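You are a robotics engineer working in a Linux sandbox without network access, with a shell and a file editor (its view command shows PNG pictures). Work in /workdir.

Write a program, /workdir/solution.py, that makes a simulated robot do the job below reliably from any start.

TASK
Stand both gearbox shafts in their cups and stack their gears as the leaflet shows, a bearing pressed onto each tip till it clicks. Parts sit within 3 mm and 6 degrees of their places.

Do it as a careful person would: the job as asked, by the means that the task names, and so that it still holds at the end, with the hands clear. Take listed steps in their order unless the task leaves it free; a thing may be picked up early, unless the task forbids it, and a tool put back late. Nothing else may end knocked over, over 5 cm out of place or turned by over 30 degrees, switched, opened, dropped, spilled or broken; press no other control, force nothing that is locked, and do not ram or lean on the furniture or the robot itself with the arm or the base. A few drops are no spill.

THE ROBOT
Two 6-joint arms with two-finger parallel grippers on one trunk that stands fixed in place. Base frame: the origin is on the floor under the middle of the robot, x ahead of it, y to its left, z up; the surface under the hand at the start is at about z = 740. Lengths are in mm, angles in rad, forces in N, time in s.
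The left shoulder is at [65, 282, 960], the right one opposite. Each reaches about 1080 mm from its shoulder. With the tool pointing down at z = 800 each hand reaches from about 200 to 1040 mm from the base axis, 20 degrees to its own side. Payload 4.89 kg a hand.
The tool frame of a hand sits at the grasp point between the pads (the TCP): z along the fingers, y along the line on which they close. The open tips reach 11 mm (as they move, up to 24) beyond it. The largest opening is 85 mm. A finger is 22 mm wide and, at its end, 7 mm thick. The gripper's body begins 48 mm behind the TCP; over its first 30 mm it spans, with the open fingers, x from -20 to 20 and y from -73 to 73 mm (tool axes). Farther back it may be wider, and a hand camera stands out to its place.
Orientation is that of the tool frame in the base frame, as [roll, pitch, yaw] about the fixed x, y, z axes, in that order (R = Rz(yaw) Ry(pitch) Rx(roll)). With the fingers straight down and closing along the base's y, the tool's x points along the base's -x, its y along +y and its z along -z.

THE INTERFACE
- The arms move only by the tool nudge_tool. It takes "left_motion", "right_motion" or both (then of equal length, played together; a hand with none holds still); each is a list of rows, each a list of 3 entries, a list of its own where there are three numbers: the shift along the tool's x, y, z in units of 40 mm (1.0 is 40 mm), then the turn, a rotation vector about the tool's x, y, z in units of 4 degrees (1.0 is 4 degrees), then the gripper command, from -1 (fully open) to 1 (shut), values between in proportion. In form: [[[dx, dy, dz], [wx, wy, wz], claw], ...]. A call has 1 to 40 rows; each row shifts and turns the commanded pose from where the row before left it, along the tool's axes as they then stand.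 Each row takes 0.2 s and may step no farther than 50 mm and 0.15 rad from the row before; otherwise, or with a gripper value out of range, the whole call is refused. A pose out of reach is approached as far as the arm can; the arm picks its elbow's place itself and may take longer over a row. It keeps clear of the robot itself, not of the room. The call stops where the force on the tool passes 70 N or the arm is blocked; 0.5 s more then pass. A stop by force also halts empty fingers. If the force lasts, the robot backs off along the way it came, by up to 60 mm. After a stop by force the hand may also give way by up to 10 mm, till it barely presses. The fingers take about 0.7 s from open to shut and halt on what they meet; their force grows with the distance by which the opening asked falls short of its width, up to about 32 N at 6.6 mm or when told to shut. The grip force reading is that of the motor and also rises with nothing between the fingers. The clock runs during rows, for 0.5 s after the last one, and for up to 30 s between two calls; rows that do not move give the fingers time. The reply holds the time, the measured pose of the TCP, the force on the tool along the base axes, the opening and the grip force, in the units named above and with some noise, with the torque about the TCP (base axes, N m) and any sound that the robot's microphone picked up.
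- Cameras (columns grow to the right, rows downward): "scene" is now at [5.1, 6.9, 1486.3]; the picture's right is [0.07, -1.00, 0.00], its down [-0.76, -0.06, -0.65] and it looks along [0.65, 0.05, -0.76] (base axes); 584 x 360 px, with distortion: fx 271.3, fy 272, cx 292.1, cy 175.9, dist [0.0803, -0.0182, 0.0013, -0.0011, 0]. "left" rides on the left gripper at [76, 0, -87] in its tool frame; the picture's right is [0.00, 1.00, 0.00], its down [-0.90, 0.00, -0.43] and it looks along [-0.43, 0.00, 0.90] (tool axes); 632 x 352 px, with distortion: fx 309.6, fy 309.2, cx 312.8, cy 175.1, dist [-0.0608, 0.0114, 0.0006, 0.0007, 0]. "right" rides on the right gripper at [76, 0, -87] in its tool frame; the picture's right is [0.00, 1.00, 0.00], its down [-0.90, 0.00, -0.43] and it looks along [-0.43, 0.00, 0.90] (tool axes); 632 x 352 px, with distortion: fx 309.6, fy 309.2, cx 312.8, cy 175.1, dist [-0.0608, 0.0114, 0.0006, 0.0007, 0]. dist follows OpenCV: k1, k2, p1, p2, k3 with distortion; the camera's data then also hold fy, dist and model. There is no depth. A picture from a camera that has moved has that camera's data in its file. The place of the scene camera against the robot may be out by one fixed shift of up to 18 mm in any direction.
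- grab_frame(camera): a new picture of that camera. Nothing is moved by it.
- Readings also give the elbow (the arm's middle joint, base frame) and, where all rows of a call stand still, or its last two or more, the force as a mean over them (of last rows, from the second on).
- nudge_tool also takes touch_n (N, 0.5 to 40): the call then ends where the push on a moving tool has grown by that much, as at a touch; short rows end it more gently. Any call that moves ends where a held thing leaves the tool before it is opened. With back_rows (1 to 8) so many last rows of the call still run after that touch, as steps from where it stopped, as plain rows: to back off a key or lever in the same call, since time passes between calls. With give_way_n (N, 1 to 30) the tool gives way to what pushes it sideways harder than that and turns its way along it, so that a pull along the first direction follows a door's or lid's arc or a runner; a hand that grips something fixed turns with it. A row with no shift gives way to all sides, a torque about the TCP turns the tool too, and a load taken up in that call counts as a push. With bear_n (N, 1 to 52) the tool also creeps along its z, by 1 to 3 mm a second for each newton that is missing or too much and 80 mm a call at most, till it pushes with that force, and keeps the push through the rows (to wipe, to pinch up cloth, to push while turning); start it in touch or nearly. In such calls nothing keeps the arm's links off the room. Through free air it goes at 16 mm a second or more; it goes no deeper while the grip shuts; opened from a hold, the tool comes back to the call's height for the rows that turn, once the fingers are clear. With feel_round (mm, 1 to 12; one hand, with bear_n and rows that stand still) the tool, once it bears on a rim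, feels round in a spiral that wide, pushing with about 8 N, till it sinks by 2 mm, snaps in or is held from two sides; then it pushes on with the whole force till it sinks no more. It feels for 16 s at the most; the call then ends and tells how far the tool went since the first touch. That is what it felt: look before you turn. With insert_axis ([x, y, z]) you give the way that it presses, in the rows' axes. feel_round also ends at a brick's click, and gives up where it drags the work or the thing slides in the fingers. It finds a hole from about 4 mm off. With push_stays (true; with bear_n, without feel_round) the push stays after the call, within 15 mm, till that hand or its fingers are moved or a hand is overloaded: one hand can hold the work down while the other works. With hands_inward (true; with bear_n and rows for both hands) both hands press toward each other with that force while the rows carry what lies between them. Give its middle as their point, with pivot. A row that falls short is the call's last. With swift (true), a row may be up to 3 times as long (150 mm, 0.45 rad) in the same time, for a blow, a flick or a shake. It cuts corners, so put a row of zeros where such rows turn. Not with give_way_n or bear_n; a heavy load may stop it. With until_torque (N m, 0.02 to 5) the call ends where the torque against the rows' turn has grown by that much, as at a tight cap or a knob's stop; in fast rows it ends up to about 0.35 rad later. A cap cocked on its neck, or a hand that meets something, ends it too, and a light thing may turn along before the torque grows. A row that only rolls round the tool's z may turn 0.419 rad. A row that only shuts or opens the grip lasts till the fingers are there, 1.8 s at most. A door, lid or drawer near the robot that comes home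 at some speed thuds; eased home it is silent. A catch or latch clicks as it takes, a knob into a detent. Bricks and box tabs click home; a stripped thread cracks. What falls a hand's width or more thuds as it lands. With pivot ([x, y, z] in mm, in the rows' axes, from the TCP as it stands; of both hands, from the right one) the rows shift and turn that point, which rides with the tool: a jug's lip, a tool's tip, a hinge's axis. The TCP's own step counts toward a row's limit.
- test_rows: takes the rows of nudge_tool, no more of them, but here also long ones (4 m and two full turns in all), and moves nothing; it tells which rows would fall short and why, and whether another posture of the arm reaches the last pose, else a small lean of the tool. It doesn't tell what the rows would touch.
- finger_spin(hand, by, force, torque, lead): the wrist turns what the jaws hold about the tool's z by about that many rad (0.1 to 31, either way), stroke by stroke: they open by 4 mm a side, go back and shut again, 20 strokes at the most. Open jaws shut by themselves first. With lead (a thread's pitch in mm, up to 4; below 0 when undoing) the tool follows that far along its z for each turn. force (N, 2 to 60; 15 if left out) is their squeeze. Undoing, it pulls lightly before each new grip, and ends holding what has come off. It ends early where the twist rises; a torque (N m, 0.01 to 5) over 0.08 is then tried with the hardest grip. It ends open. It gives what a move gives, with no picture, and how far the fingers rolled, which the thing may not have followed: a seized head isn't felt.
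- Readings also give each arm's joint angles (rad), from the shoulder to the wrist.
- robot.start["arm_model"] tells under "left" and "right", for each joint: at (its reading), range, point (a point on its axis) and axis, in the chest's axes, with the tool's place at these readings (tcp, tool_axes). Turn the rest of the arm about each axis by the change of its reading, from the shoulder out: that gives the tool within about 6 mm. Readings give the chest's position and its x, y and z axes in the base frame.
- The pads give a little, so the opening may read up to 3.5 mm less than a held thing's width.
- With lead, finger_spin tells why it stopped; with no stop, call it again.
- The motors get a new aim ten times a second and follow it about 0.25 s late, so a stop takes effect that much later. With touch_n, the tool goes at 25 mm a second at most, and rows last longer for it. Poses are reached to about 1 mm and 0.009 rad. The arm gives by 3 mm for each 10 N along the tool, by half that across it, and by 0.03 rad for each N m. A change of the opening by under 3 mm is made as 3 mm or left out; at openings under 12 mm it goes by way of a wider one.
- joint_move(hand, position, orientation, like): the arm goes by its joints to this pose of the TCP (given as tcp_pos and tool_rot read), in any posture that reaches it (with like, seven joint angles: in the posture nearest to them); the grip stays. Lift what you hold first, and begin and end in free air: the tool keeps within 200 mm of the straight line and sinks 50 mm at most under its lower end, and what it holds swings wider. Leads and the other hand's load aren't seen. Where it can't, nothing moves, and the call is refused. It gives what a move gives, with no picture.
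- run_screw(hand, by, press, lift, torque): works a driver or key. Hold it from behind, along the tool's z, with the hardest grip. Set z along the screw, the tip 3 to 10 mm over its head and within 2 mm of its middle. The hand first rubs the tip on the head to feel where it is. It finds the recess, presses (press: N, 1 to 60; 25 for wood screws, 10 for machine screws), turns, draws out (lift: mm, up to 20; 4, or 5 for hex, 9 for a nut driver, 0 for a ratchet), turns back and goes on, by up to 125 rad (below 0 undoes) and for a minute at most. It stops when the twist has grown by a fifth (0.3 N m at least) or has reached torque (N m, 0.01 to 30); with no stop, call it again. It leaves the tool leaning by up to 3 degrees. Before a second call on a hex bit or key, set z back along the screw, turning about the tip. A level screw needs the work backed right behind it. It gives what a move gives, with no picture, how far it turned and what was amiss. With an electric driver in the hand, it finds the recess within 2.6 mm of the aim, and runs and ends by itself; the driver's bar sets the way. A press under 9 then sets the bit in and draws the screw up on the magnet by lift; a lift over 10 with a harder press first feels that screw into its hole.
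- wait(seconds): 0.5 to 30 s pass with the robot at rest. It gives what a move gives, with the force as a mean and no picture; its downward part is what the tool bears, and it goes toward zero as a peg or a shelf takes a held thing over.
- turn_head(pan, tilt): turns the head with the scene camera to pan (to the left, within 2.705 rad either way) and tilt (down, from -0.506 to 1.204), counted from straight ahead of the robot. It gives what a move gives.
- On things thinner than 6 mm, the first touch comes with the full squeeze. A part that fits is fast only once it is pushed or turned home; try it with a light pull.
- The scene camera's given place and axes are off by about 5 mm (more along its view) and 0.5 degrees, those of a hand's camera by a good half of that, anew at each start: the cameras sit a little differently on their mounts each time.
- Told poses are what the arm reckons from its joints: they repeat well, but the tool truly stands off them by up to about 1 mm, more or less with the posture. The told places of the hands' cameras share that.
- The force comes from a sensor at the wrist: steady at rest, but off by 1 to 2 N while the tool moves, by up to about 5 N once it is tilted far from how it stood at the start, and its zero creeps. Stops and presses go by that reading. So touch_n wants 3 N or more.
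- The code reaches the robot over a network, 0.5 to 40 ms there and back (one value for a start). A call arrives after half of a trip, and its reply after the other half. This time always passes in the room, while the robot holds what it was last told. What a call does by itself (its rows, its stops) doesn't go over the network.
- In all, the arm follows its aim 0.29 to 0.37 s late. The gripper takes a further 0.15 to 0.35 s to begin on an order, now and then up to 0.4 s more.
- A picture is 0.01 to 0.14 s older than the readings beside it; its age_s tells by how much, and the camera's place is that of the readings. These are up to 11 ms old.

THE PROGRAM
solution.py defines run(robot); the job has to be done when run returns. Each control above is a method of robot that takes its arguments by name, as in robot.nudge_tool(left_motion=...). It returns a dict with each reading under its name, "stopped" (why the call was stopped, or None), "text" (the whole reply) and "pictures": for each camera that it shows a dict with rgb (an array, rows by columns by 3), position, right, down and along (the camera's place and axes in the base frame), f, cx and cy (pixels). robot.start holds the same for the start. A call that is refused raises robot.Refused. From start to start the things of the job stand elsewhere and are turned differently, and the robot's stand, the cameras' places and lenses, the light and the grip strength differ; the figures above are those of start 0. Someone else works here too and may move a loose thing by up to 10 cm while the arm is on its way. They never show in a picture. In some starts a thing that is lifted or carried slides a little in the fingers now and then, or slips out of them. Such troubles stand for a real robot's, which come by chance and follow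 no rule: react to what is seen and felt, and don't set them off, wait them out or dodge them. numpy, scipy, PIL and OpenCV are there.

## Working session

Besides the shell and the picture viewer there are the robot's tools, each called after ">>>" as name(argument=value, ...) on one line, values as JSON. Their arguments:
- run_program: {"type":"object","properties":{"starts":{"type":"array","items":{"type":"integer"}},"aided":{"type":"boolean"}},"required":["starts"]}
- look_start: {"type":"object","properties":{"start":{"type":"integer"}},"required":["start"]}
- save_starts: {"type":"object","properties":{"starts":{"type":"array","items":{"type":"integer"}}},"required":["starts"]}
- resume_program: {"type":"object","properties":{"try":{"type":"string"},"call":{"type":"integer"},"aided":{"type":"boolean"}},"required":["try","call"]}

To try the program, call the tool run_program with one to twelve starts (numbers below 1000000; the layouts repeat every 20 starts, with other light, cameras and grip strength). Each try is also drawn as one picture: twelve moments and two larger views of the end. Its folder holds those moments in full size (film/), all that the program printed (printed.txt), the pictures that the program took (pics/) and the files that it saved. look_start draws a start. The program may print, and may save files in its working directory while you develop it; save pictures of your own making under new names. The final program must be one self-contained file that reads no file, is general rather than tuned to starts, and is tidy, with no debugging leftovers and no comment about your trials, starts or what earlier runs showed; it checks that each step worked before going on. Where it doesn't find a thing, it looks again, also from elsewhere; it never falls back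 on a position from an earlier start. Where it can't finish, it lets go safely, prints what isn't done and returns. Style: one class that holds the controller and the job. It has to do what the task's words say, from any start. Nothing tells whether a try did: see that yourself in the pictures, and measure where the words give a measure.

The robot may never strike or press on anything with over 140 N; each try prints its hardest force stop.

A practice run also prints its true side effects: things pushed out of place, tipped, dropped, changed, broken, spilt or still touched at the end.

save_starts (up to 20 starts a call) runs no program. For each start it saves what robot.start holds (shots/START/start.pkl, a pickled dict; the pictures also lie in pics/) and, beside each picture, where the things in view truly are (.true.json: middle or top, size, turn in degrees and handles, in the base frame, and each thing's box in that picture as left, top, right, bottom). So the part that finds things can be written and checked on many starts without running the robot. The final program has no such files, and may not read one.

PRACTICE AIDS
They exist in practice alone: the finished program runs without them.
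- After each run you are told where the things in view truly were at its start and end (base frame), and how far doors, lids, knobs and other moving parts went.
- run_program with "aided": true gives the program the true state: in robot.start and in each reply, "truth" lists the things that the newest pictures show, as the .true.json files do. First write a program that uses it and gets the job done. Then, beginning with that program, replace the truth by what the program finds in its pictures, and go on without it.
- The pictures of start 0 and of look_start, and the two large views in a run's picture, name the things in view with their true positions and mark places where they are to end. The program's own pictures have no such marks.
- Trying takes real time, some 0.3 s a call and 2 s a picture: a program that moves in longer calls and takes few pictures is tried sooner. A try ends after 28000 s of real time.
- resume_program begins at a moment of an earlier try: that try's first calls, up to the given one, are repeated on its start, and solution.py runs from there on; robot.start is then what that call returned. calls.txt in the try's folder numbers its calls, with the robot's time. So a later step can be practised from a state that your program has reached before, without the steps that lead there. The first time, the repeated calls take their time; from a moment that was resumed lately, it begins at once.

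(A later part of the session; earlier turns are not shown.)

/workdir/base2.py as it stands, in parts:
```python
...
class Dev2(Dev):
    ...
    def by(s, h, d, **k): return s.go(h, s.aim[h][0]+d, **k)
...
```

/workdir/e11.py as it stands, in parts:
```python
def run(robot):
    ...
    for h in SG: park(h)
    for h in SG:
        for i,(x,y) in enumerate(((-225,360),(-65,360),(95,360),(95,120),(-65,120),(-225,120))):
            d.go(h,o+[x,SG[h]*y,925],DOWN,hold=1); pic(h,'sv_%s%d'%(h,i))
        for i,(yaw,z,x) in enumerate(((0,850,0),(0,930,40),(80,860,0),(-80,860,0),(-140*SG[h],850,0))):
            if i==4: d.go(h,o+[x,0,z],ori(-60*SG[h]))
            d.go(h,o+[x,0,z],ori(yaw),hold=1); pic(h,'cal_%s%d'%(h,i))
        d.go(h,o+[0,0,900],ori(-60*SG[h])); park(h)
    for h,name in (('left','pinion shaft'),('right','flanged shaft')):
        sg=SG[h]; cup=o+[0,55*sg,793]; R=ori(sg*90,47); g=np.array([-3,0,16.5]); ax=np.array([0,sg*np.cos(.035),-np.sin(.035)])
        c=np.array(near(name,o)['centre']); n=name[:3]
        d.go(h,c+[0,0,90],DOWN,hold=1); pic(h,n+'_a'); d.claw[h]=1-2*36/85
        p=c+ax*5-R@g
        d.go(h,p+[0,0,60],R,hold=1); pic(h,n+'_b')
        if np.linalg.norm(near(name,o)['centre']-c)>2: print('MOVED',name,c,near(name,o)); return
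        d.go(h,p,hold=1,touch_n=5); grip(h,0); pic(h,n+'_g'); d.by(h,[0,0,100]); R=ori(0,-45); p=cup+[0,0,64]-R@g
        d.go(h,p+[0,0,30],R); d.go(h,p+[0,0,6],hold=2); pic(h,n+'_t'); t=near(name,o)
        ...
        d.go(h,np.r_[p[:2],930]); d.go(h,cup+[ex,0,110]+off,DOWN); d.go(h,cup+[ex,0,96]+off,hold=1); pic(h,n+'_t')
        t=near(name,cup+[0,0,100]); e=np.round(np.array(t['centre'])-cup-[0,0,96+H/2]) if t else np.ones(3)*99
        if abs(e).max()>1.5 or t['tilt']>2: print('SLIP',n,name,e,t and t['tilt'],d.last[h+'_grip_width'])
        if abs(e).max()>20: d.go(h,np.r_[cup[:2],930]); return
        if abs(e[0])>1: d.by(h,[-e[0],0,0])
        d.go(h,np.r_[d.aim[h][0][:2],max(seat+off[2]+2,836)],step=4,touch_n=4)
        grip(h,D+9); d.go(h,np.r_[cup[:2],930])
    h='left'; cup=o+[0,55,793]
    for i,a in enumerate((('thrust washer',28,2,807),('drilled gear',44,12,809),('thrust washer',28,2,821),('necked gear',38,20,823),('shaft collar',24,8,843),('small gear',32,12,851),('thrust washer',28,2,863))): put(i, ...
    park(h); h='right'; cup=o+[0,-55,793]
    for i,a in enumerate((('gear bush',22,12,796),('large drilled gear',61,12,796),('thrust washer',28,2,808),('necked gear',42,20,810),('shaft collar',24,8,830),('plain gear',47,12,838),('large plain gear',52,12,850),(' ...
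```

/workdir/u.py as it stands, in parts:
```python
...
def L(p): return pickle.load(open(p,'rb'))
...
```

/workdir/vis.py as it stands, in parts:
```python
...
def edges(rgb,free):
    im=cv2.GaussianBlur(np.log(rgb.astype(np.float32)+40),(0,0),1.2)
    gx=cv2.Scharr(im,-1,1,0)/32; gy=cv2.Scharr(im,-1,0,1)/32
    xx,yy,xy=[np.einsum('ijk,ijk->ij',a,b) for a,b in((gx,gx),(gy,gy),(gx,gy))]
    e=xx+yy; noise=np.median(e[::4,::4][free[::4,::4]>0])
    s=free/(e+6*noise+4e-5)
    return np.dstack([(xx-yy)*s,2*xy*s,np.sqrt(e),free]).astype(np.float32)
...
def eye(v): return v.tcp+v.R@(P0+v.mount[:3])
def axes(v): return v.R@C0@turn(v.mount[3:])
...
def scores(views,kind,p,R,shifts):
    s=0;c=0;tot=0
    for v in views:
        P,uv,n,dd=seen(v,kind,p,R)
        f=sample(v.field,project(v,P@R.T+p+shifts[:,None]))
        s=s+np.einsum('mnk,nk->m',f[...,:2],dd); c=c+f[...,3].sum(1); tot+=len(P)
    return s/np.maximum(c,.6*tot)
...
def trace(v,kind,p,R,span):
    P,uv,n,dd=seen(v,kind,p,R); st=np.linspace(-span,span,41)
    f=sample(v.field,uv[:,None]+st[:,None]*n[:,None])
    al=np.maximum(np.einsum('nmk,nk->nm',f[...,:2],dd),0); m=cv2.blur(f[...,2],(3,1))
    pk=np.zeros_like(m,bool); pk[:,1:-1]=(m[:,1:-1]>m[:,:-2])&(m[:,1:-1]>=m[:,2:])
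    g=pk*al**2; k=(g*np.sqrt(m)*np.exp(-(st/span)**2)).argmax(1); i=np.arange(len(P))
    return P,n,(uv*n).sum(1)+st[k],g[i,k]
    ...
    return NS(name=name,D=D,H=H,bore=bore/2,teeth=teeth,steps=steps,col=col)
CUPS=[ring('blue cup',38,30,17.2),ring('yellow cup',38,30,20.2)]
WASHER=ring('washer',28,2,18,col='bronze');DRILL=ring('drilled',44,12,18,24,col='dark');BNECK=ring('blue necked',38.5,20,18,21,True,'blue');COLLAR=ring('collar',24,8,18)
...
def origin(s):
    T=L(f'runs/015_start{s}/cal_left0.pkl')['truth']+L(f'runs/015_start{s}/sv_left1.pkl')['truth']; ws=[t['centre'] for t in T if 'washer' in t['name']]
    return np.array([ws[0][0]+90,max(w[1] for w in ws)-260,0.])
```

View /workdir/v/a.png

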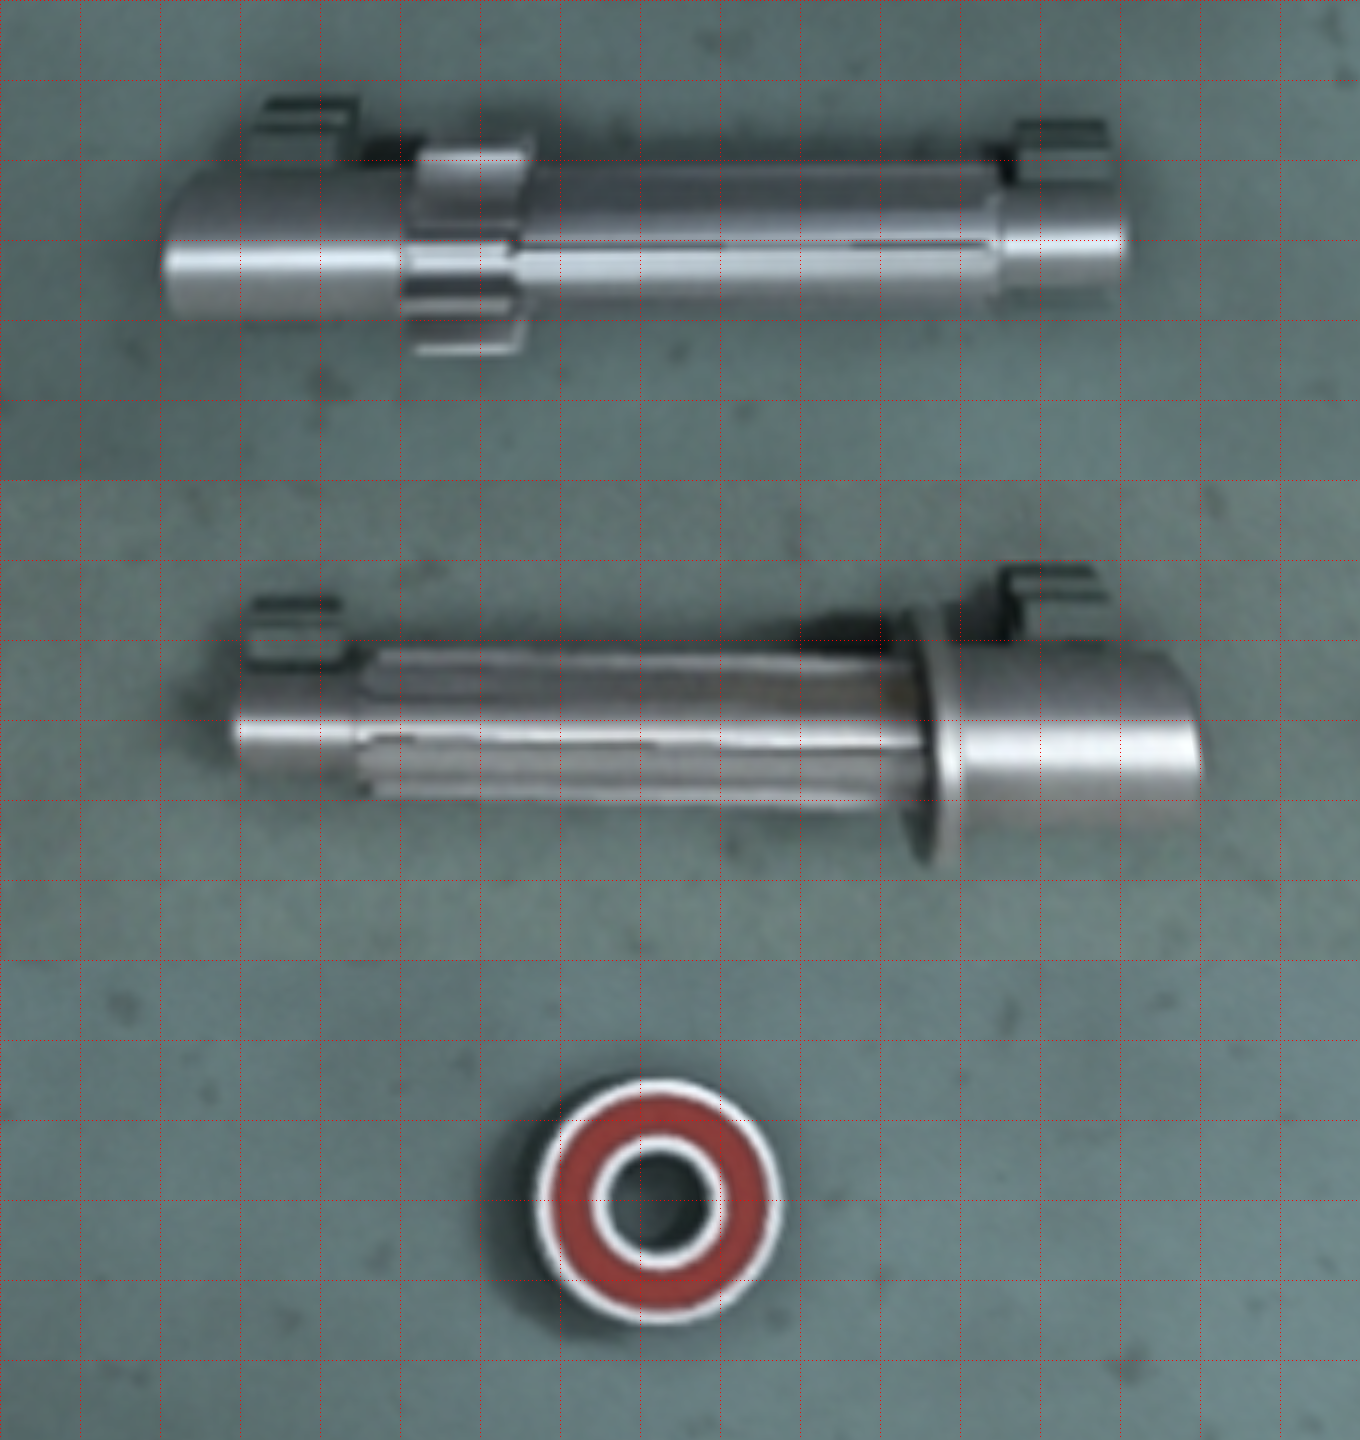

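```bash
cd /workdir; cat > p1.py <<'E'
"""Stand the two gearbox shafts in their cups, stack their parts and press the bearings on.

Things are found by fitting the edges of their known shapes to the hand cameras' pictures, and
every step is checked by the grip's width, by touch or by sound. Lengths are in mm, angles in
degrees and forces in N. A pose is a 4 x 4 matrix.
"""
import itertools
from collections import namedtuple
from functools import lru_cache
from types import SimpleNamespace

import cv2
import numpy as np
from numpy.linalg import inv, norm
from scipy.optimize import least_squares
from scipy.spatial.transform import Rotation

# ---------------------------------------------------------------------------------- the kit

# A part's z runs up its axis from its lower face. Its steps are the cylinders that it is made
# of: (radius, from z, to z, teeth). Panels are level rectangles: (x from, x to, half width, z).
Kind = namedtuple('Kind', 'name colour width height bore steps keyed panels pieces',
                  defaults=(None, 0, 0, 0, (), False, (), ()))


def ring(name, colour, width, height, bore=18, marks=()):
    return Kind(name, colour, width, height, bore, ((width / 2, 0, height, 0),) + marks)


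def gear(name, colour, width, bore=18, keyed=True, neck=()):
    steps = ((width / 2, 0, 12, round(width / 1.7) - 2),) + neck
    return Kind(name, colour, width, steps[-1][2], bore, steps, keyed)


def shaft(name, journal, shoulder, thickness):
    return Kind(name, 'grey', 16, 118, 0, ((journal / 2, 0, 30, 0), (shoulder / 2, 30, 30 + thickness, 0),
                                           (8, 30 + thickness, 103, 0), (6, 103, 118, 0)))


NECK = ((13, 12, 17, 0), (16, 17, 20, 0))
PINION_SHAFT = shaft('pinion shaft', 16, 24, 14)
FLANGED_SHAFT = shaft('flanged shaft', 20, 30, 3)
WASHER = ring('thrust washer', 'bronze', 28, 2)
COLLAR = ring('collar', 'grey', 24, 8)
BUSH = ring('bush', 'bronze', 22.4, 12)
BEARING = ring('bearing', 'red', 31.8, 10, 12.8, marks=((8.7, 9.8, 10.2, 0), (13.8, 9.8, 10.2, 0)))
DRILLED = gear('drilled gear', 'grey', 44, keyed=False)
LARGE_DRILLED = gear('large drilled gear', 'grey', 61, bore=23, keyed=False)
BLUE_NECKED = gear('blue necked gear', 'blue', 38.5, neck=NECK)
STEEL_NECKED = gear('steel necked gear', 'grey', 42, neck=NECK)
SMALL = gear('small gear', 'grey', 32)
PLAIN = gear('plain gear', 'blue', 47)
LARGE_PLAIN = gear('large plain gear', 'grey', 52)
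SHAFTS = (PINION_SHAFT, FLANGED_SHAFT)

# The stand's origin lies between the mouths of its cups; the board's origin is at that height too.
BLUE, YELLOW = 0, 1
CUPS = ((0, 55, 0), (0, -55, 0))
CUP_WALL = ((19, -31, -1, 0),)
STAND = Kind('stand', panels=((-55, 55, 100, -32.8), (-51.6, -40.2, 35.3, -31.8)),
             pieces=((Kind('blue cup', bore=17.2, steps=CUP_WALL), CUPS[BLUE]),
                     (Kind('yellow cup', bore=20.2, steps=CUP_WALL), CUPS[YELLOW])))
BOARD = Kind('board', panels=((-124.5, 179, 371, -44), (-124.5, 179, 378.5, -23)))
TABLE, BOARD_TOP, PLATE, POST, RIM = -53, -44, -32, -30, -23
CUP_FLOOR, SHOULDER, TIP = -30, 73, 88

LEAFLET = ([(PINION_SHAFT, BLUE), (FLANGED_SHAFT, YELLOW)]
           + [(kind, BLUE) for kind in (WASHER, DRILLED, WASHER, BLUE_NECKED, COLLAR, SMALL, WASHER)]
           + [(kind, YELLOW) for kind in (BUSH, LARGE_DRILLED, WASHER, STEEL_NECKED, COLLAR, PLAIN,
                                          LARGE_PLAIN, WASHER)]
           + [(BEARING, BLUE), (BEARING, YELLOW)])
RINGS = tuple(dict.fromkeys(kind for kind, _ in LEAFLET if kind not in SHAFTS))

# ---------------------------------------------------------------------------------- geometry

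LEVEL = np.eye(3)
UP = LEVEL[2]
DOWN = np.diag([-1.0, 1.0, -1.0])
SIDES = {'left': 1, 'right': -1}
WIDE_OPEN = 85


def turn(x=0, y=0, z=0):
    return cv2.Rodrigues(np.radians([float(x), float(y), float(z)]))[0]


def pose(place=(0, 0, 0), axes=LEVEL):
    matrix = np.eye(4)
    matrix[:3, :3], matrix[:3, 3] = axes, place
    return matrix


def apply(matrix, points):
    return np.asarray(points) @ matrix[:3, :3].T + matrix[:3, 3]


def unit(vectors):
    return vectors / (norm(vectors, axis=-1, keepdims=True) + 1e-12)


def lean(axis):
    """The rotation vector that tips the vertical onto an axis."""
    return unit(np.cross(UP, axis)) * np.degrees(np.arccos(np.clip(axis[2], -1, 1)))


def heading(axes):
    """The turn about the vertical that remains once the lean is taken out."""
    upright = turn(*-lean(axes[:, 2])) @ axes
    return np.degrees(np.arctan2(upright[1, 0], upright[0, 0]))


def lattice(spans, step):
    ranges = [np.linspace(-span, span, 2 * int(np.ceil(span / step)) + 1) for span in spans]
    return np.stack(np.meshgrid(*ranges, indexing='ij'), -1).reshape(-1, len(spans))


def circle(radii, angles, z=0):
    return np.c_[radii * np.cos(angles), radii * np.sin(angles), z + 0 * angles]


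def middle(thing):
    return apply(thing.pose, [0, 0, thing.kind.height / 2])


def reach(width):
    """How far the fingertips stand out beyond the TCP at an opening."""
    return np.sqrt(57.15 ** 2 - (width / 2 - 5.5) ** 2) - 32.85


def finger_boxes(width):
    """Pads, their backings, knuckles and links, each as two opposite corners in the tool frame."""
    tip, pad = reach(width), width / 2
    one = np.array([((-11, pad, tip - 38), (11, pad + 7.5, tip)),
                    ((-7, pad + 5, tip - 45), (7, pad + 13.5, tip - 4)),
                    ((-14, pad + 1, tip - 70), (14, pad + 20, tip - 37)),
                    ((-16, pad + 1, -78), (16, min(pad + 48, 73), tip - 47))])
    return np.vstack([one, one * [1, -1, 1]])


def tooth_radius(radius, teeth, angles):
    if not teeth:
        return radius
    return radius - np.interp(abs((angles * teeth / (2 * np.pi) + 0.5) % 1 - 0.5), (0.1, 0.38), (0, 3.7))


@lru_cache(None)
def rims(kind):
    """Points along the sharp edges of a shape, with their tangents."""
    circles = {(radius - bevel, round(z, 1), teeth) for radius, low, high, teeth in kind.steps
               for bevel in [0 if teeth else 0.2] for z in (low + bevel, high - bevel)}
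    if kind.bore:
        circles |= {(kind.bore / 2, z, 0) for z in (kind.steps[0][1], kind.steps[-1][2])}
    points, tangents = [], []
    for radius, z, teeth in sorted(circles):
        angles = np.linspace(0, 2 * np.pi, 6 * teeth or int(5 * radius), endpoint=False)
        here, ahead = (circle(tooth_radius(radius, teeth, a), a, z) for a in (angles, angles + 1e-4))
        points.append(here)
        tangents.append(ahead - here)
    for near, far, half, z in kind.panels:
        corners = np.array([(near, -half, z), (far, -half, z), (far, half, z), (near, half, z)])
        for start, end in zip(corners, np.roll(corners, 1, 0)):
            points.append(np.linspace(start, end, int(norm(end - start) / 2) + 3)[1:-1])
            tangents.append(np.tile(end - start, (len(points[-1]), 1)))
    return np.vstack(points), unit(np.vstack(tangents))


def outline(kind, eye):
    """The edge points and tangents of a shape that can be seen from a place in its own frame."""
    points, tangents = rims(kind)
    aside = np.hypot(*eye[:2])
    for radius, low, high, teeth in kind.steps:
        if not teeth and aside > radius + 0.3 * abs(eye[2] - low):
            heights = np.arange(low + 1, high - 0.5, 1.3 * norm(eye - low * UP) / aside)
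            for angle in np.arctan2(eye[1], eye[0]) + np.array([1, -1]) * np.arccos(radius / aside):
                points = np.vstack([points, circle(radius, angle + 0 * heights, heights)])
                tangents = np.vstack([tangents, np.tile(UP, (len(heights), 1))])
    x, y, z = (points[:, None] + unit(eye - points)[:, None] * np.geomspace(0.7, 40, 24)[:, None]).T
    radii, angles = np.hypot(x, y), np.arctan2(y, x)
    shown = np.ones(len(points), bool)
    for radius, low, high, teeth in kind.steps:
        within = (radii < tooth_radius(radius, teeth, angles) - 0.1) & (radii > kind.bore / 2 - 0.25)
        shown &= ~(within & (z > low + 0.2) & (z < high - 0.2)).any(0)
    points, tangents = points[shown], tangents[shown]
    for piece, offset in kind.pieces:
        more, along = outline(piece, eye - offset)
        points, tangents = np.vstack([points, more + offset]), np.vstack([tangents, along])
    return points, tangents


# ---------------------------------------------------------------------------------- pictures

def edge_field(rgb, free):
    """For each pixel: the edge's direction as a doubled angle, its strength, and whether it counts."""
    smooth = cv2.GaussianBlur(np.log(rgb.astype(np.float32) + 40), (0, 0), 1.2)
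    dx, dy = cv2.Scharr(smooth, -1, 1, 0) / 32, cv2.Scharr(smooth, -1, 0, 1) / 32
    xx, yy, xy = (np.einsum('ijk,ijk->ij', a, b) for a, b in ((dx, dx), (dy, dy), (dx, dy)))
    energy = xx + yy
    grain = np.median(energy[::4, ::4][free[::4, ::4] >= free[::4, ::4].max()])
    scale = free / (energy + 6 * grain + 4e-5)
    return np.dstack([(xx - yy) * scale, 2 * xy * scale, np.sqrt(energy), free]).astype(np.float32)


def make_view(picture, camera, hidden=()):
    """A picture without distortion, at twice its size, less the hulls of the hidden point sets."""
    lens = np.array([[picture['f'], 0, picture['cx']],
                     [0, picture.get('fy', picture['f']), picture['cy']], [0, 0, 1]])
    rows, columns = 2 * np.array(picture['rgb'].shape[:2])
    view = SimpleNamespace(camera=camera, lens=np.diag([2, 2, 1]) @ lens)
    maps = cv2.initUndistortRectifyMap(lens, np.array(picture.get('dist', np.zeros(5)), float), None,
                                       view.lens, (int(columns), int(rows)), cv2.CV_32FC1)
    view.rgb = cv2.remap(np.ascontiguousarray(picture['rgb']), *maps, cv2.INTER_CUBIC,
                         borderMode=cv2.BORDER_REPLICATE)
    view.field = edge_field(view.rgb, uncovered(view, hidden))
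    return view


def uncovered(view, point_sets, margin=1):
    free = np.ones(view.rgb.shape[:2], np.float32)
    for points in point_sets:
        ahead = points[apply(inv(view.camera), points)[:, 2] > 10]
        if len(ahead):
            hull = cv2.convexHull(project(view, ahead).astype(np.int32))
            cv2.fillConvexPoly(free, hull, 0)
            cv2.polylines(free, [hull], True, 0, margin)
    return free


def without(view, things):
    """The view with known things blanked out."""
    free = uncovered(view, [apply(thing.pose, rims(thing.kind)[0]) for thing in things], 10)
    return SimpleNamespace(**{**vars(view), 'field': view.field * free[..., None]})


def project(view, points):
    scaled = (points - view.camera[:3, 3]) @ (view.camera[:3, :3] @ view.lens.T)
    return scaled[..., :2] / np.maximum(scaled[..., 2:], 1)


def sample(image, pixels):
    return cv2.remap(image, np.ascontiguousarray(pixels, np.float32), None, cv2.INTER_LINEAR)


def shows(view, place, radius=12):
    around = place + circle(radius, np.arange(6.0))
    return sample(view.field, project(view, around)[None])[..., 3].min() > 0.5


def nearest_views(views, place):
    return sorted((view for view in views if shows(view, place)),
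                  key=lambda view: norm(view.camera[:3, 3] - place))[:3]


def sight_line(view, place):
    """The way from a place to the camera, scaled to rise by 1."""
    line = view.camera[:3, 3] - place
    return line / line[2]


def level_grid(centre, spans, step):
    """Points of a level plane as an image whose rows run along x and whose columns run along y."""
    x, y = (np.arange(-span, span, step) for span in spans)
    return centre + np.stack(np.broadcast_arrays(x[:, None], y, 0), -1)


def peaks(response, size, least):
    found = np.argwhere((response == cv2.dilate(response, np.ones((size, size)))) & (response > least))
    return sorted(map(tuple, found), key=lambda index: -response[index])


def colour_name(rgb):
    red, green, blue = np.log(np.asarray(rgb, float) + 10)
    if red - green > 0.2 and red - green > 1.5 * (green - blue):
        return 'red'
    if red - blue > 0.32:
        return 'bronze'
    return 'blue' if blue - red > 0.28 else 'grey'


def face_colours(views, thing):
    radius = 11 if thing.kind is BEARING else thing.kind.bore / 2 + 1.3
    points = apply(thing.pose, circle(radius, np.linspace(0, 6.1, 36), thing.kind.height))
    return {colour_name(np.median(sample(view.rgb, project(view, points)[None])[0], 0)) for view in views}


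def cup_pairs(view, height):
    """Poses that the stand may have, judged by a blue and a yellow patch the right way apart."""
    grid = level_grid(np.array([650, 0, height - 10]), (450, 600), 3)
    red, green, blue = np.log(sample(view.rgb, project(view, grid)).astype(np.float32) + 20).transpose(2, 0, 1)
    blues, yellows = ([(patch[index], grid[index]) for index in peaks(patch, 9, 0.05)[:15]]
                      for tint in (np.maximum(blue - red, 0), np.maximum(np.minimum(red, green) - blue, 0))
                      for patch in [cv2.GaussianBlur(tint, (0, 0), 4) - cv2.GaussianBlur(tint, (0, 0), 10)])
    pairs = [(a * b, left, right) for (a, left), (b, right) in itertools.product(blues, yellows)
             if abs(norm(left - right) - 110) < 15]
    return [pose((left + right) / 2 + 10 * UP, np.c_[np.cross(unit(left - right), UP), unit(left - right), UP])
            for _, left, right in sorted(pairs, key=lambda pair: -pair[0])[:3]]


def plan_view(view, height, step):
    """The view laid onto a level plane under the camera: its points, its colours and its edges."""
    grid = level_grid(np.r_[view.camera[:2, 3] + 110 * view.camera[:2, 2], height], (190, 230), step)
    pixels = project(view, grid)
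    rgb = sample(view.rgb, pixels)
    return grid, rgb, edge_field(rgb, cv2.erode(sample(view.field, pixels)[..., 3], np.ones((3, 3))))


def bore_spots(view, height):
    """Places where the view shows a circle of about a bore's size, as (strength, place, view)."""
    grid, _, field = plan_view(view, height, 0.7)
    offsets = 0.7 * (np.arange(-21, 22) + 1j * np.arange(-21, 22)[:, None])
    response = 0
    for radius in (9, 11.5):
        band = np.exp(-(abs(offsets) - radius) ** 2)
        kernel = band * np.exp(2j * np.angle(offsets)) / band.sum()
        response = np.maximum(response, cv2.filter2D(field[..., 0], -1, kernel.real)
                              + cv2.filter2D(field[..., 1], -1, kernel.imag))
    return [(response[index], grid[index], view) for index in peaks(response, 21, 0.45)]


def bar_spots(view, height):
    """Places where the view shows a grey, streaky bar, as (strength, place, direction)."""
    grid, rgb, field = plan_view(view, height, 1.0)
    tints = cv2.GaussianBlur(np.log(rgb.astype(np.float32) + 20), (0, 0), 1.5)
    weight = np.exp(-(np.ptp(tints, axis=2) / 0.25) ** 2) * np.minimum(field[..., 2] / 0.08, 1)
    offsets = np.arange(-50, 51)[:, None] + 1j * np.arange(-50, 51)
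    angles = np.radians(np.arange(0, 180, 7.5))
    responses = []
    for angle in angles:
        turned = offsets * np.exp(-1j * angle)
        bar, halo = ((abs(turned.real) < 45) & (abs(turned.imag) < half) for half in (8, 22))
        streaks = weight * (field[..., 0] * np.cos(2 * angle) - field[..., 1] * np.sin(2 * angle))
        responses.append(cv2.filter2D(streaks, -1, bar / bar.sum() - 0.5 * halo / halo.sum()))
    response, which = np.max(responses, 0), np.argmax(responses, 0)
    return [(response[index], grid[index], np.degrees(angles[which[index]]))
            for index in peaks(response, 51, 0.15)]


# ---------------------------------------------------------------------------------- fitting

def seen_edges(view, kind, where):
    """A shape's visible edge points, their pixels, and their normals, plain and as doubled angles."""
    points, tangents = outline(kind, apply(inv(where), view.camera[:3, 3]))
    pixels = project(view, apply(where, points))
    du, dv = unit(project(view, apply(where, points + 0.1 * tangents)) - pixels).T
    return points, pixels, np.c_[-dv, du], np.c_[dv * dv - du * du, -2 * du * dv]


def search(views, kind, guesses, shifts):
    """The best match among the guessed poses, each tried at all shifts and tooth positions."""
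    teeth = kind.steps[0][3] if kind.steps else 0
    best = (-np.inf, None)
    for guess, spin in itertools.product(guesses, np.arange(4) * 90 / teeth if teeth else [0]):
        where = guess @ pose(axes=turn(z=spin))
        agreement = counted = total = 0
        for view in views:
            points, _, _, doubled = seen_edges(view, kind, where)
            found = sample(view.field, project(view, apply(where, points) + shifts[:, None]))
            agreement += np.einsum('mnk,nk->m', found[..., :2], doubled)
            counted += found[..., 3].sum(1)
            total += len(points)
        scores = agreement / np.maximum(counted, 0.5 * total)
        if scores.max() > best[0]:
            best = (scores.max(), pose(shifts[scores.argmax()]) @ where)
    return best[1]


def trace(view, kind, where, span):
    """For each edge point: its normal, where along that the picture has an edge, and how surely."""
    points, pixels, normals, doubled = seen_edges(view, kind, where)
    steps = np.linspace(-span, span, 41)
    found = sample(view.field, pixels[:, None] + steps[:, None] * normals[:, None])
    strength = cv2.blur(found[..., 2], (3, 1))
    crest = np.pad((strength[:, 1:-1] > strength[:, :-2]) & (strength[:, 1:-1] >= strength[:, 2:]),
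                   ((0, 0), (1, 1)))
    sureness = crest * np.maximum(np.einsum('nmk,nk->nm', found[..., :2], doubled), 0) ** 2
    pick = (sureness * np.sqrt(strength) * np.exp(-(steps / span) ** 2)).argmax(1)
    return SimpleNamespace(view=view, points=points, normals=normals, counted=found[:, 20, 3].sum(),
                           target=(pixels * normals).sum(1) + steps[pick],
                           sureness=sureness[np.arange(len(pick)), pick])


def refine(views, kind, guess, play, axes=LEVEL):
    """Pull a pose onto the pictures' edges. The play limits its shifts and turns along the axes."""
    free = np.flatnonzero(play)
    stiffness = np.array(play, float)[free] ** -2
    change = np.zeros(6)

    def moved(by):
        return pose(guess[:3, 3] + axes @ by[:3], turn(*axes @ by[3:]) @ guess[:3, :3])

    def misses(by):
        return np.concatenate([(project(t.view, apply(moved(by), t.points)) * t.normals).sum(1) - t.target
                               for t in traces])

    for span in (5, 4, 3, 2.5):
        traces = [trace(view, kind, moved(change), span) for view in views]
        sureness = np.concatenate([t.sureness for t in traces])
        before = after = misses(change)
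        slopes = np.stack([(misses(change + 0.01 * np.eye(6)[i]) - before) / 0.01 for i in free], 1)
        for scale in (span / 2, span / 3, span / 4):
            weighted = slopes.T * sureness / (10 + 10 * (after / scale) ** 2)
            step = -np.linalg.solve(weighted @ slopes + np.diag(stiffness),
                                    weighted @ before + stiffness * change[free])
            after = before + slopes @ step
        change[free] += step
    counted = max(sum(t.counted for t in traces), 0.4 * len(after))
    return SimpleNamespace(kind=kind, pose=moved(change), score=sureness @ np.exp(-(after / 1.5) ** 2) / counted)


def best_of(things):
    return max(things, key=lambda thing: thing.score, default=None)


def fit_level(views, kind, guess, span=3, step=1):
    """Fit a thing that stands level near the guessed pose."""
    where = search(views, kind, [guess], lattice((span, span, 0), step))
    return refine(views, kind, where, (5, 5, 2, 0, 0, 5))


def fit_leaning(views, kind, top):
    """Fit a ring at any lean; the middle of its upper face is near the first view's line through top."""
    tilts = (10, 20, 32) if kind.width > 32 else (15, 30, 45, 60)
    leans = [turn(*axis) for tilt in tilts for axis in circle(tilt, np.arange(0, 6.2, np.pi / (2 + tilt // 15 * 2)))]
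    guesses = [pose(top, axes) @ pose(-kind.height * UP) for axes in [LEVEL] + leans]
    shifts = lattice((3, 3, 9), 1.5) @ np.array([LEVEL[0], LEVEL[1], 2 * sight_line(views[0], top)])
    thing = refine(views, kind, search(views[:2], kind, guesses, shifts), (5, 5, 5, 20, 20, 5))
    return refine(views, kind, thing.pose, (5, 5, 5, 20, 20, 5))


def fit_shaft(views, kind, centre, direction):
    """Fit a lying shaft that points roughly along a direction, either way."""
    shifts = lattice((36, 3, 3), 1.5) * [1, 1, 2] @ turn(z=direction).T
    fits = []
    for way in (direction, direction + 180):
        guesses = [pose(centre, turn(z=way + skew) @ turn(y=93)) @ pose(-kind.height / 2 * UP)
                   for skew in (-5, -2.5, 0, 2.5, 5)]
        thing = refine(views, kind, search(views, kind, guesses, shifts), (5, 5, 8, 0, 4, 5), turn(z=way))
        fits.append(refine(views, kind, thing.pose, (5, 5, 8, 0, 4, 5), turn(z=way)))
    return best_of(fits)


E
cat > ds2.py <<'E'
from p1 import *
from u import L,W,grid
import os,time
from vis import origin
np.set_printoptions(precision=2,suppress=True,linewidth=200)
M=L('mounts.pkl'); STARTS=(1,4,6,8,10,13,16,18)
C0=turn(z=90)@turn(x=-25.5)
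def mnt(m): return pose(np.array([76,0,-87])+m[:3],C0@turn(*m[3:6]))
def V(s,n,h,m=None):
    p=L(f'runs/015_start{s}/{n}.pkl'); T=pose(p['tcp'],p['R'])
    v=make_view(p,T@mnt(M[s,h] if m is None else m),[apply(T,list(itertools.product(*b.T))) for b in finger_boxes(p['w'])]); v.tool=T; v.truth=p['truth']; v.w=p['w']; return v
def survey(s): return [V(s,f'sv_{h}{i}',h) for h in SIDES for i in range(6)]
def draw(v,th,half=60,zoom=2):
    uv=seen_edges(v,th.kind,th.pose)[1]; c=(uv.min(0)+uv.max(0))/2
    A=np.array([[zoom,0,zoom*(half-c[0])],[0,zoom,zoom*(half-c[1])]])
    im=cv2.warpAffine((255*(v.rgb/255.)**.6).astype(np.uint8),A,(int(2*half*zoom),)*2,flags=cv2.INTER_CUBIC)
    for q in np.round(uv*zoom+A[:,2]).astype(int):
        if 0<=q.min() and q.max()<im.shape[0]: im[q[1],q[0]]=(255,0,255)
    return im
E
cat > t2.py <<'E'
from ds2 import *
import json
for s in range(20):
    p=L(f'shots/{s}/start.pkl')['pictures']['scene']; v=make_view(p,pose(p['position'],np.c_[p['right'],p['down'],p['along']]))
    T=[t for c in ('scene','left','right') for t in json.load(open(f'shots/{s}/pics/000_{c}.true.json'))['things']]; ws=[t['centre'] for t in T if 'washer' in t['name']]
    o=np.array([ws[0][0]+90,max(w[1] for w in ws)-260,793.])
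    print(s,[np.r_[(g[:3,3]-o)[:2],heading(g[:3,:3])].round().tolist() for g in cup_pairs(v,793)])
KEY=np.array([(x,y,z) for x,z in((-55,-32),(0,0),(55,-32)) for y in (-70,70)])
for s in STARTS:
    o=origin(s)+[0,0,793]
    for h in SIDES:
        t0=time.time(); vs=[V(s,f'cal_{h}{i}',h,np.zeros(6)) for i in range(5)]; obs=[]
        for v in vs:
            g=cup_pairs(v,793); g=g[0] if g else pose(o)
            w=search([v],STAND,[g@pose(axes=turn(z=a)) for a in (-4,-2,0,2,4)],lattice((9,9,4.5),1.5)@np.array([LEVEL[0],LEVEL[1],3*sight_line(v,o)]))
            for it in range(2): f=refine([v],STAND,w,(9,9,9,1,1,3)); w=f.pose
            obs.append((v,project(v,apply(w,KEY)),f.score))
        def res(x):
            for v in vs: v.camera=v.tool@mnt(x)
            return np.concatenate([(project(v,apply(pose(o+[x[6],x[7],0],turn(z=x[8])),KEY))-uv).ravel() for v,uv,_ in obs])
        r=least_squares(res,np.zeros(9),loss='soft_l1'); print(s,h,r.x[:6]-M[s,h],r.x[6:],'sd %.2f'%r.fun.std(),np.array([o_[2] for o_ in obs]),'%.1fs'%(time.time()-t0))
E
time python t2.py
```

```text
0 [[-2.0, 4.0, -2.0], [-68.0, 189.0, -33.0]]
1 [[8.0, -7.0, -3.0], [-60.0, 182.0, -33.0], [310.0, -217.0, -60.0]]
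2 [[-4.0, 6.0, -2.0], [-51.0, 101.0, -129.0], [-57.0, 226.0, -59.0]]
3 [[6.0, -0.0, -5.0], [-67.0, 182.0, -36.0]]
4 [[18.0, 18.0, 0.0], [-56.0, 202.0, -35.0]]
5 [[14.0, 16.0, -5.0], [-57.0, 203.0, -35.0]]
6 [[5.0, -4.0, 0.0], [-56.0, 206.0, -139.0]]
7 [[16.0, 0.0, -2.0], [-46.0, 227.0, -56.0]]
8 [[14.0, -4.0, -5.0], [-54.0, 182.0, -34.0]]
9 [[24.0, 8.0, -2.0], [-36.0, 217.0, -74.0], [355.0, -239.0, -13.0]]
10 [[19.0, 4.0, -6.0], [-48.0, 188.0, -37.0]]
11 [[2.0, -6.0, -5.0], [-54.0, 252.0, -88.0], [-54.0, 222.0, -58.0]]
12 [[12.0, 3.0, -2.0], [-54.0, 224.0, -133.0], [-28.0, -268.0, -174.0]]
13 [[4.0, 10.0, -5.0], [-66.0, 198.0, -35.0]]
14 [[-4.0, 8.0, -2.0], [-76.0, 190.0, -35.0], [134.0, -256.0, 145.0]]
15 [[0.0, -6.0, -5.0], [-72.0, -242.0, -139.0], [-58.0, 216.0, -62.0]]
16 [[14.0, 10.0, -8.0], [32.0, -90.0, -150.0], [-57.0, 200.0, -36.0]]
17 [[6.0, 14.0, -8.0], [-48.0, 256.0, -102.0], [-48.0, 226.0, -68.0]]
18 [[-0.0, 2.0, -5.0], [-52.0, 244.0, -102.0], [-52.0, 216.0, -70.0]]
19 [[12.0, -3.0, -3.0], [33.0, -111.0, -155.0], [-60.0, 184.0, -36.0]]
1 left [-0.35 -0.06  0.12  0.1   0.01 -0.06] [-0.02  0.44  0.04] sd 0.31 [0.59 0.76 0.72 0.72 0.7 ] 1.5s
1 right [ 0.25  0.06 -0.01 -0.07 -0.01  0.16] [-0.04 -0.06 -0.22] sd 0.95 [0.54 0.67 0.65 0.68 0.52] 1.5s
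4 left [ 0.04  0.33  0.41 -0.04 -0.11  0.13] [ 0.1   0.01 -0.11] sd 0.42 [0.56 0.63 0.68 0.65 0.65] 1.4s
4 right [ 0.23  0.42 -0.06 -0.06 -0.13  0.18] [ 0.15  0.08 -0.24] sd 0.83 [0.58 0.7  0.69 0.69 0.52] 1.8s
6 left [ 0.42  0.38  0.69 -0.2  -0.14  0.2 ] [-0.34  0.13 -0.16] sd 0.50 [0.51 0.65 0.61 0.62 0.62] 1.9s
6 right [ 0.73 -0.56  0.2  -0.22  0.2  -0.12] [-0.34  0.38  0.13] sd 0.82 [0.54 0.7  0.67 0.65 0.53] 1.5s
8 left [ 0.09  0.12 -0.09 -0.03 -0.06  0.32] [-0.01 -0.3  -0.28] sd 0.73 [0.6  0.72 0.71 0.71 0.59] 1.4s
8 right [-0.26 -0.46 -0.02  0.07  0.15  0.03] [ 0.38 -0.17 -0.05] sd 0.27 [0.61 0.7  0.71 0.72 0.69] 1.5s
10 left [-0.21 -0.07 -0.15  0.05  0.    0.08] [ 0.03  0.27 -0.04] sd 0.25 [0.62 0.79 0.74 0.75 0.73] 1.5s
10 right [ 0.08  0.25 -0.35 -0.   -0.08  0.22] [-0.39 -0.21 -0.3 ] sd 0.73 [0.57 0.7  0.68 0.67 0.52] 1.5s
13 left [-0.37  1.02 -0.16  0.06 -0.37  0.44] [-0.36 -0.22 -0.54] sd 0.51 [0.6  0.73 0.69 0.68 0.68] 1.5s
13 right [ 0.24  0.53 -0.15 -0.07 -0.16  0.24] [-0.05  0.23 -0.33] sd 0.63 [0.54 0.65 0.62 0.61 0.46] 1.5s
16 left [ 0.23  1.21  1.13 -0.14 -0.42  0.7 ] [ 0.45 -0.23 -0.75] sd 0.79 [0.61 0.75 0.71 0.71 0.68] 1.5s
16 right [ 0.06 -0.03  0.17 -0.07  0.02  0.04] [-0.09  0.2  -0.03] sd 0.40 [0.5  0.58 0.59 0.6  0.54] 1.5s
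18 left [ 0.47 -0.76  0.47 -0.2   0.23 -0.34] [-0.07 -0.73  0.34] sd 0.55 [0.57 0.74 0.71 0.7  0.69] 1.5s
18 right [-0.24  1.22 -0.28  0.02 -0.41  0.3 ] [-0.13  0.91 -0.4 ] sd 0.55 [0.57 0.71 0.69 0.68 0.67] 1.5s
real	0m26.360s
user	0m28.251s
sys	0m0.728s
```

```bash
cd /workdir; cat > t2.py <<'E'
from ds2 import *
ims=[]
for s in STARTS:
    o=origin(s)+[0,0,793]; vs=survey(s); T=list({tuple(t['centre']):t for v in vs for t in v.truth}.values())
    t0=time.time(); B=sorted([b for v in vs for b in bar_spots(v,760)],key=lambda b:-b[0]); t0=time.time()-t0
    sh=[t for t in T if t['size'][2]==118]
    print(s,'%.1fs'%t0,'junk',[(round(float(b[0]),2),(b[1]-o)[:2].round().tolist()) for b in B if all(norm(b[1]-t['centre'])>45 for t in sh)][:4])
    for t in sh:
        b=[b for b in B if norm(b[1]-t['centre'])<45][0]; t0=time.time()
        fs=[fit_shaft(nearest_views(vs,b[1]),k,b[1],b[2]) for k in SHAFTS]; f=best_of(fs); t0=time.time()-t0
        print('  ',t['name'],'%.2f'%b[0],(b[1]-t['centre']).round(),round(b[2]),np.array([g.score for g in fs]),middle(f)-t['centre'],f.pose[:3,2],'%.1fs'%t0)
        h='left' if 'pin' in t['name'] else 'right'; n=t['name'][:3]; a,b,g,tt=[V(s,f'{n}_{c}',h) for c in 'abgt']
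        ax=turn(z=90); f2=refine([a,b],f.kind,f.pose,(5,5,8,0,4,5),ax); f3=refine([a,b,g],f.kind,f2.pose,(5,5,8,0,4,5),ax)
        f4=refine([tt],f.kind,tt.tool@inv(g.tool)@f3.pose,(5,2,5,2,5,0)); f4=refine([tt],f.kind,f4.pose,(5,2,5,2,5,0)); c=[u for u in tt.truth if u['name']==t['name']][0]
        st=fit_level([without(tt,[f4])],STAND,pose(o),4)
        print('      ab',middle(f2)-t['centre'],'%.2f'%f2.score,'abg',middle(f3)-t['centre'],'%.2f'%f3.score,'t',middle(f4)-c['centre'],lean(f4.pose[:3,2])[:2],c['tilt'],'%.2f'%f4.score,'stand',st.pose[:3,3]-o,'%.2f'%st.score)
        if s<5: ims+=[draw(b,f2,200,1),draw(g,f3,200,1),draw(tt,f4,330,400/660),draw(tt,st,400,.5)]
    for t in T:
        if 0<t['tilt']<80:
            k=[k for k in RINGS if abs(k.width-t['size'][0])<1 and k.height==t['size'][2]][0]
            sp=max([b for v in vs for b in bore_spots(v,757) if norm((b[1]-t['centre'])[:2])<12],key=lambda b:b[0]); nv=[sp[2]]+[v for v in nearest_views(vs,sp[1]) if v is not sp[2]][:2]
            for k2 in {k,COLLAR,BUSH}:
                t0=time.time(); f=fit_leaning(nv,k2,sp[1]); print('   LEAN',k.name,k2.name,t['tilt'],middle(f)-t['centre'],lean(f.pose[:3,2]),'%.2f'%f.score,'%.1fs'%(time.time()-t0))
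W('a',grid([cv2.resize(i,(400,400)) for i in ims],4))
E
time python t2.py
```

```text
1 2.7s junk [(0.41, [190.0, 125.0]), (0.4, [-56.0, -3.0]), (0.4, [190.0, 131.0]), (0.4, [-8.0, -104.0])]
   pinion shaft 0.47 [  3. -14.  -2.] 90 [0.27 0.26] [ 0.4  -0.12 -0.33] [ 0.01  1.   -0.04] 1.4s
      ab [ 0.46 -0.01  0.5 ] 0.30 abg [0.35 0.02 0.59] 0.26 t [ 1.11  0.35 -0.5 ] [0.61 8.08] 0 0.33 stand [ 0.22  0.54 -0.4 ] 0.52
   flanged shaft 0.40 [-2. 16. -3.] 82 [0.24 0.3 ] [-1.37 -0.56 -0.61] [-0.05 -1.   -0.03] 1.4s
      ab [-1.21 -0.42  0.08] 0.23 abg [-1.37 -0.56  0.16] 0.22 t [ 2.39 -0.94 -0.12] [1.37 1.42] 1 0.43 stand [ 0.08 -0.09  0.22] 0.45
4 2.5s junk [(0.52, [-57.0, 5.0]), (0.48, [-57.0, -2.0]), (0.41, [191.0, 108.0]), (0.38, [255.0, -121.0])]
   pinion shaft 0.57 [  3. -15.  -2.] 90 [0.25 0.22] [ 0.18 -0.73 -0.14] [-0.    1.   -0.03] 1.3s
      ab [ 0.15 -0.4  -0.3 ] 0.28 abg [ 0.32 -0.53 -0.85] 0.25 t [ 4.21  0.05 -0.37] [0.44 6.21] 1 0.30 stand [-0.11 -0.21  0.29] 0.48
   flanged shaft 0.58 [ -4. -31.  -3.] 90 [0.32 0.36] [ 0.61  0.79 -4.01] [-0.01 -1.   -0.05] 1.3s
      ab [-0.1   0.73 -2.14] 0.36 abg [-0.4   0.58 -1.3 ] 0.34 t [ 1.41 -0.25 -0.97] [-0.34 -1.15] 1 0.50 stand [-0.14 -0.1  -0.09] 0.50
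6 2.4s junk [(0.55, [-57.0, -3.0]), (0.49, [-56.0, -10.0]), (0.46, [-64.0, 51.0]), (0.4, [-8.0, -104.0])]
   pinion shaft 0.58 [  1. -11.  -2.] 90 [0.25 0.23] [-2.61 -0.26 -3.99] [ 0.04  1.   -0.09] 1.3s
      ab [-2.6  -1.47 -4.55] 0.17 abg [-2.61 -1.5  -4.51] 0.15 t [ 5.66  2.29 -1.99] [1.53 4.63] 1 0.15 stand [-0.24 -0.2  -0.03] 0.41
   flanged shaft 0.52 [ -8. -28.  -3.] 90 [0.22 0.24] [-4.81 -0.13 -6.11] [-0.02 -1.   -0.03] 1.3s
      ab [-5.95  0.37 -4.07] 0.25 abg [-5.94  0.74 -3.94] 0.25 t [ 4.14 -5.4  -0.75] [-0.76  1.35] 1 0.17 stand [-0.63  0.57  0.2 ] 0.43
   LEAN drilled gear drilled gear 20 [ 0.11  0.15 -0.88] [  0.76 -19.68   0.  ] 0.21 0.9s
   LEAN drilled gear collar 20 [ 1.73 -1.65 -4.74] [-30.37   1.89   0.  ] 0.18 0.3s
   LEAN drilled gear bush 20 [ 15.51  -0.25 -19.55] [-10.93 -59.59   0.  ] 0.14 0.3s
8 2.4s junk [(0.55, [-56.0, -10.0]), (0.53, [-57.0, 30.0]), (0.38, [255.0, -101.0]), (0.35, [-64.0, -55.0])]
   pinion shaft 0.50 [  3. -15.  -2.] 90 [0.28 0.29] [-0.31 -1.01 -5.5 ] [-0.01  1.   -0.02] 1.3s
      ab [ 0.13 -1.42 -6.62] 0.14 abg [ 0.72 -1.39 -6.69] 0.17 t [ 6.81 -1.19 -0.84] [-0.82  3.52] 0 0.30 stand [ 0.33 -0.25 -0.1 ] 0.50
   flanged shaft 0.51 [ -7. -29.  -3.] 90 [0.24 0.27] [-2.55 -0.94 -1.21] [-0.08 -1.   -0.05] 1.4s
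      ab [-2.58 -0.67 -1.38] 0.21 abg [-2.49 -0.56 -1.68] 0.21 t [ 4.54 -2.35 -0.26] [3.98 3.35] 1 0.26 stand [-0.02  0.08  0.05] 0.50
10 2.5s junk [(0.58, [-58.0, -8.0]), (0.57, [-56.0, -11.0]), (0.39, [190.0, 117.0]), (0.38, [-64.0, -53.0])]
   pinion shaft 0.58 [  1. -11.  -2.] 90 [0.26 0.27] [-1.05  0.86 -4.57] [-0.02  1.   -0.01] 1.4s
      ab [-2.17  0.98 -2.18] 0.20 abg [-2.21  0.86 -2.1 ] 0.19 t [2.26 2.28 0.32] [-0.74  0.39] 0 0.20 stand [ 0.2   0.32 -0.22] 0.51
   flanged shaft 0.55 [ -8. -21.  -3.] 90 [0.24 0.26] [-4.4  -1.17 -6.93] [-0.02 -1.   -0.02] 1.3s
      ab [-5.06 -0.49 -5.83] 0.20 abg [-5.67 -0.27 -4.63] 0.23 t [ 3.78 -5.83  3.66] [-0.42 -1.77] 1 0.13 stand [-0.17 -0.23 -0.29] 0.46
   LEAN collar collar 38 [ 1.35  0.56 -4.28] [  6.16 -26.57   0.  ] 0.30 0.3s
   LEAN collar bush 38 [-2.73 -0.27 -2.23] [ 3.7 -4.7  0. ] 0.24 0.3s
13 2.4s junk [(0.53, [-58.0, 6.0]), (0.47, [-57.0, -7.0]), (0.43, [-59.0, 54.0]), (0.37, [256.0, -121.0])]
   pinion shaft 0.53 [  3. -15.  -2.] 90 [0.27 0.27] [-0.37 -1.29  0.83] [-0.    1.   -0.03] 1.4s
      ab [ 0.06 -0.74  0.43] 0.27 abg [ 0.08 -0.64  0.45] 0.26 t [-2.52  0.14  0.36] [0.08 1.91] 1 0.33 stand [-0.29 -0.33 -0.32] 0.48
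   flanged shaft 0.51 [ -7. -29.  -3.] 90 [0.24 0.24] [-3.31 -0.48 -0.79] [-0.08 -1.   -0.05] 1.4s
      ab [-3.6  -0.4  -0.52] 0.18 abg [-3.45 -0.18 -1.25] 0.18 t [ 3.94 -3.39 -0.68] [3.34 3.24] 1 0.25 stand [0.17 0.35 0.19] 0.46
16 2.5s junk [(0.45, [-56.0, -10.0]), (0.43, [-56.0, -8.0]), (0.43, [191.0, 154.0]), (0.42, [190.0, 125.0])]
   pinion shaft 0.51 [  4. -15.  -2.] 90 [0.23 0.21] [ 1.9  -0.79 -2.74] [ 0.02  1.   -0.06] 1.3s
      ab [ 1.48 -0.56 -1.49] 0.29 abg [ 1.37 -0.53 -1.15] 0.24 t [ 4.43 -1.5   0.74] [1.11 1.1 ] 1 0.26 stand [-0.05 -0.13  1.16] 0.46
   flanged shaft 0.51 [ -3. -30.  -3.] 90 [0.23 0.28] [-0.37 -0.12 -0.12] [-0.02 -1.   -0.05] 1.4s
      ab [-0.28  0.63 -2.42] 0.30 abg [-0.49  0.6  -1.95] 0.28 t [1.46 0.49 0.44] [-0.58  0.8 ] 0 0.41 stand [-0.25  0.61  0.17] 0.42
   LEAN collar collar 45 [ 1.52 -0.36 -0.08] [  0.24 -45.27   0.  ] 0.42 0.3s
   LEAN collar bush 45 [ 1.15  2.44 -6.44] [31.12  3.48 -0.  ] 0.22 0.3s
18 2.4s junk [(0.54, [-57.0, -4.0]), (0.53, [-57.0, -9.0]), (0.36, [-8.0, 103.0]), (0.32, [-60.0, 109.0])]
   pinion shaft 0.47 [  2. -13.  -2.] 90 [0.27 0.24] [-1.83 -1.66 -4.23] [ 0.05  0.99 -0.1 ] 1.3s
      ab [-1.88 -2.14 -3.6 ] 0.21 abg [-1.84 -2.02 -3.36] 0.19 t [ 4.83 -0.12 -1.05] [1.22 2.86] 0 0.25 stand [ 0.31 -0.98  0.04] 0.49
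   flanged shaft 0.46 [ -7. -29.  -3.] 90 [0.25 0.25] [-4.22 -0.99  2.6 ] [-0.09 -1.   -0.02] 1.3s
      ab [-4.52 -1.07  1.86] 0.18 abg [-4.48 -1.01  1.6 ] 0.17 t [ 3.9  -2.68 -0.22] [4.02 2.71] 0 0.27 stand [-0.55  1.26  0.82] 0.48
real	0m58.046s
user	0m59.879s
sys	0m1.465s
```

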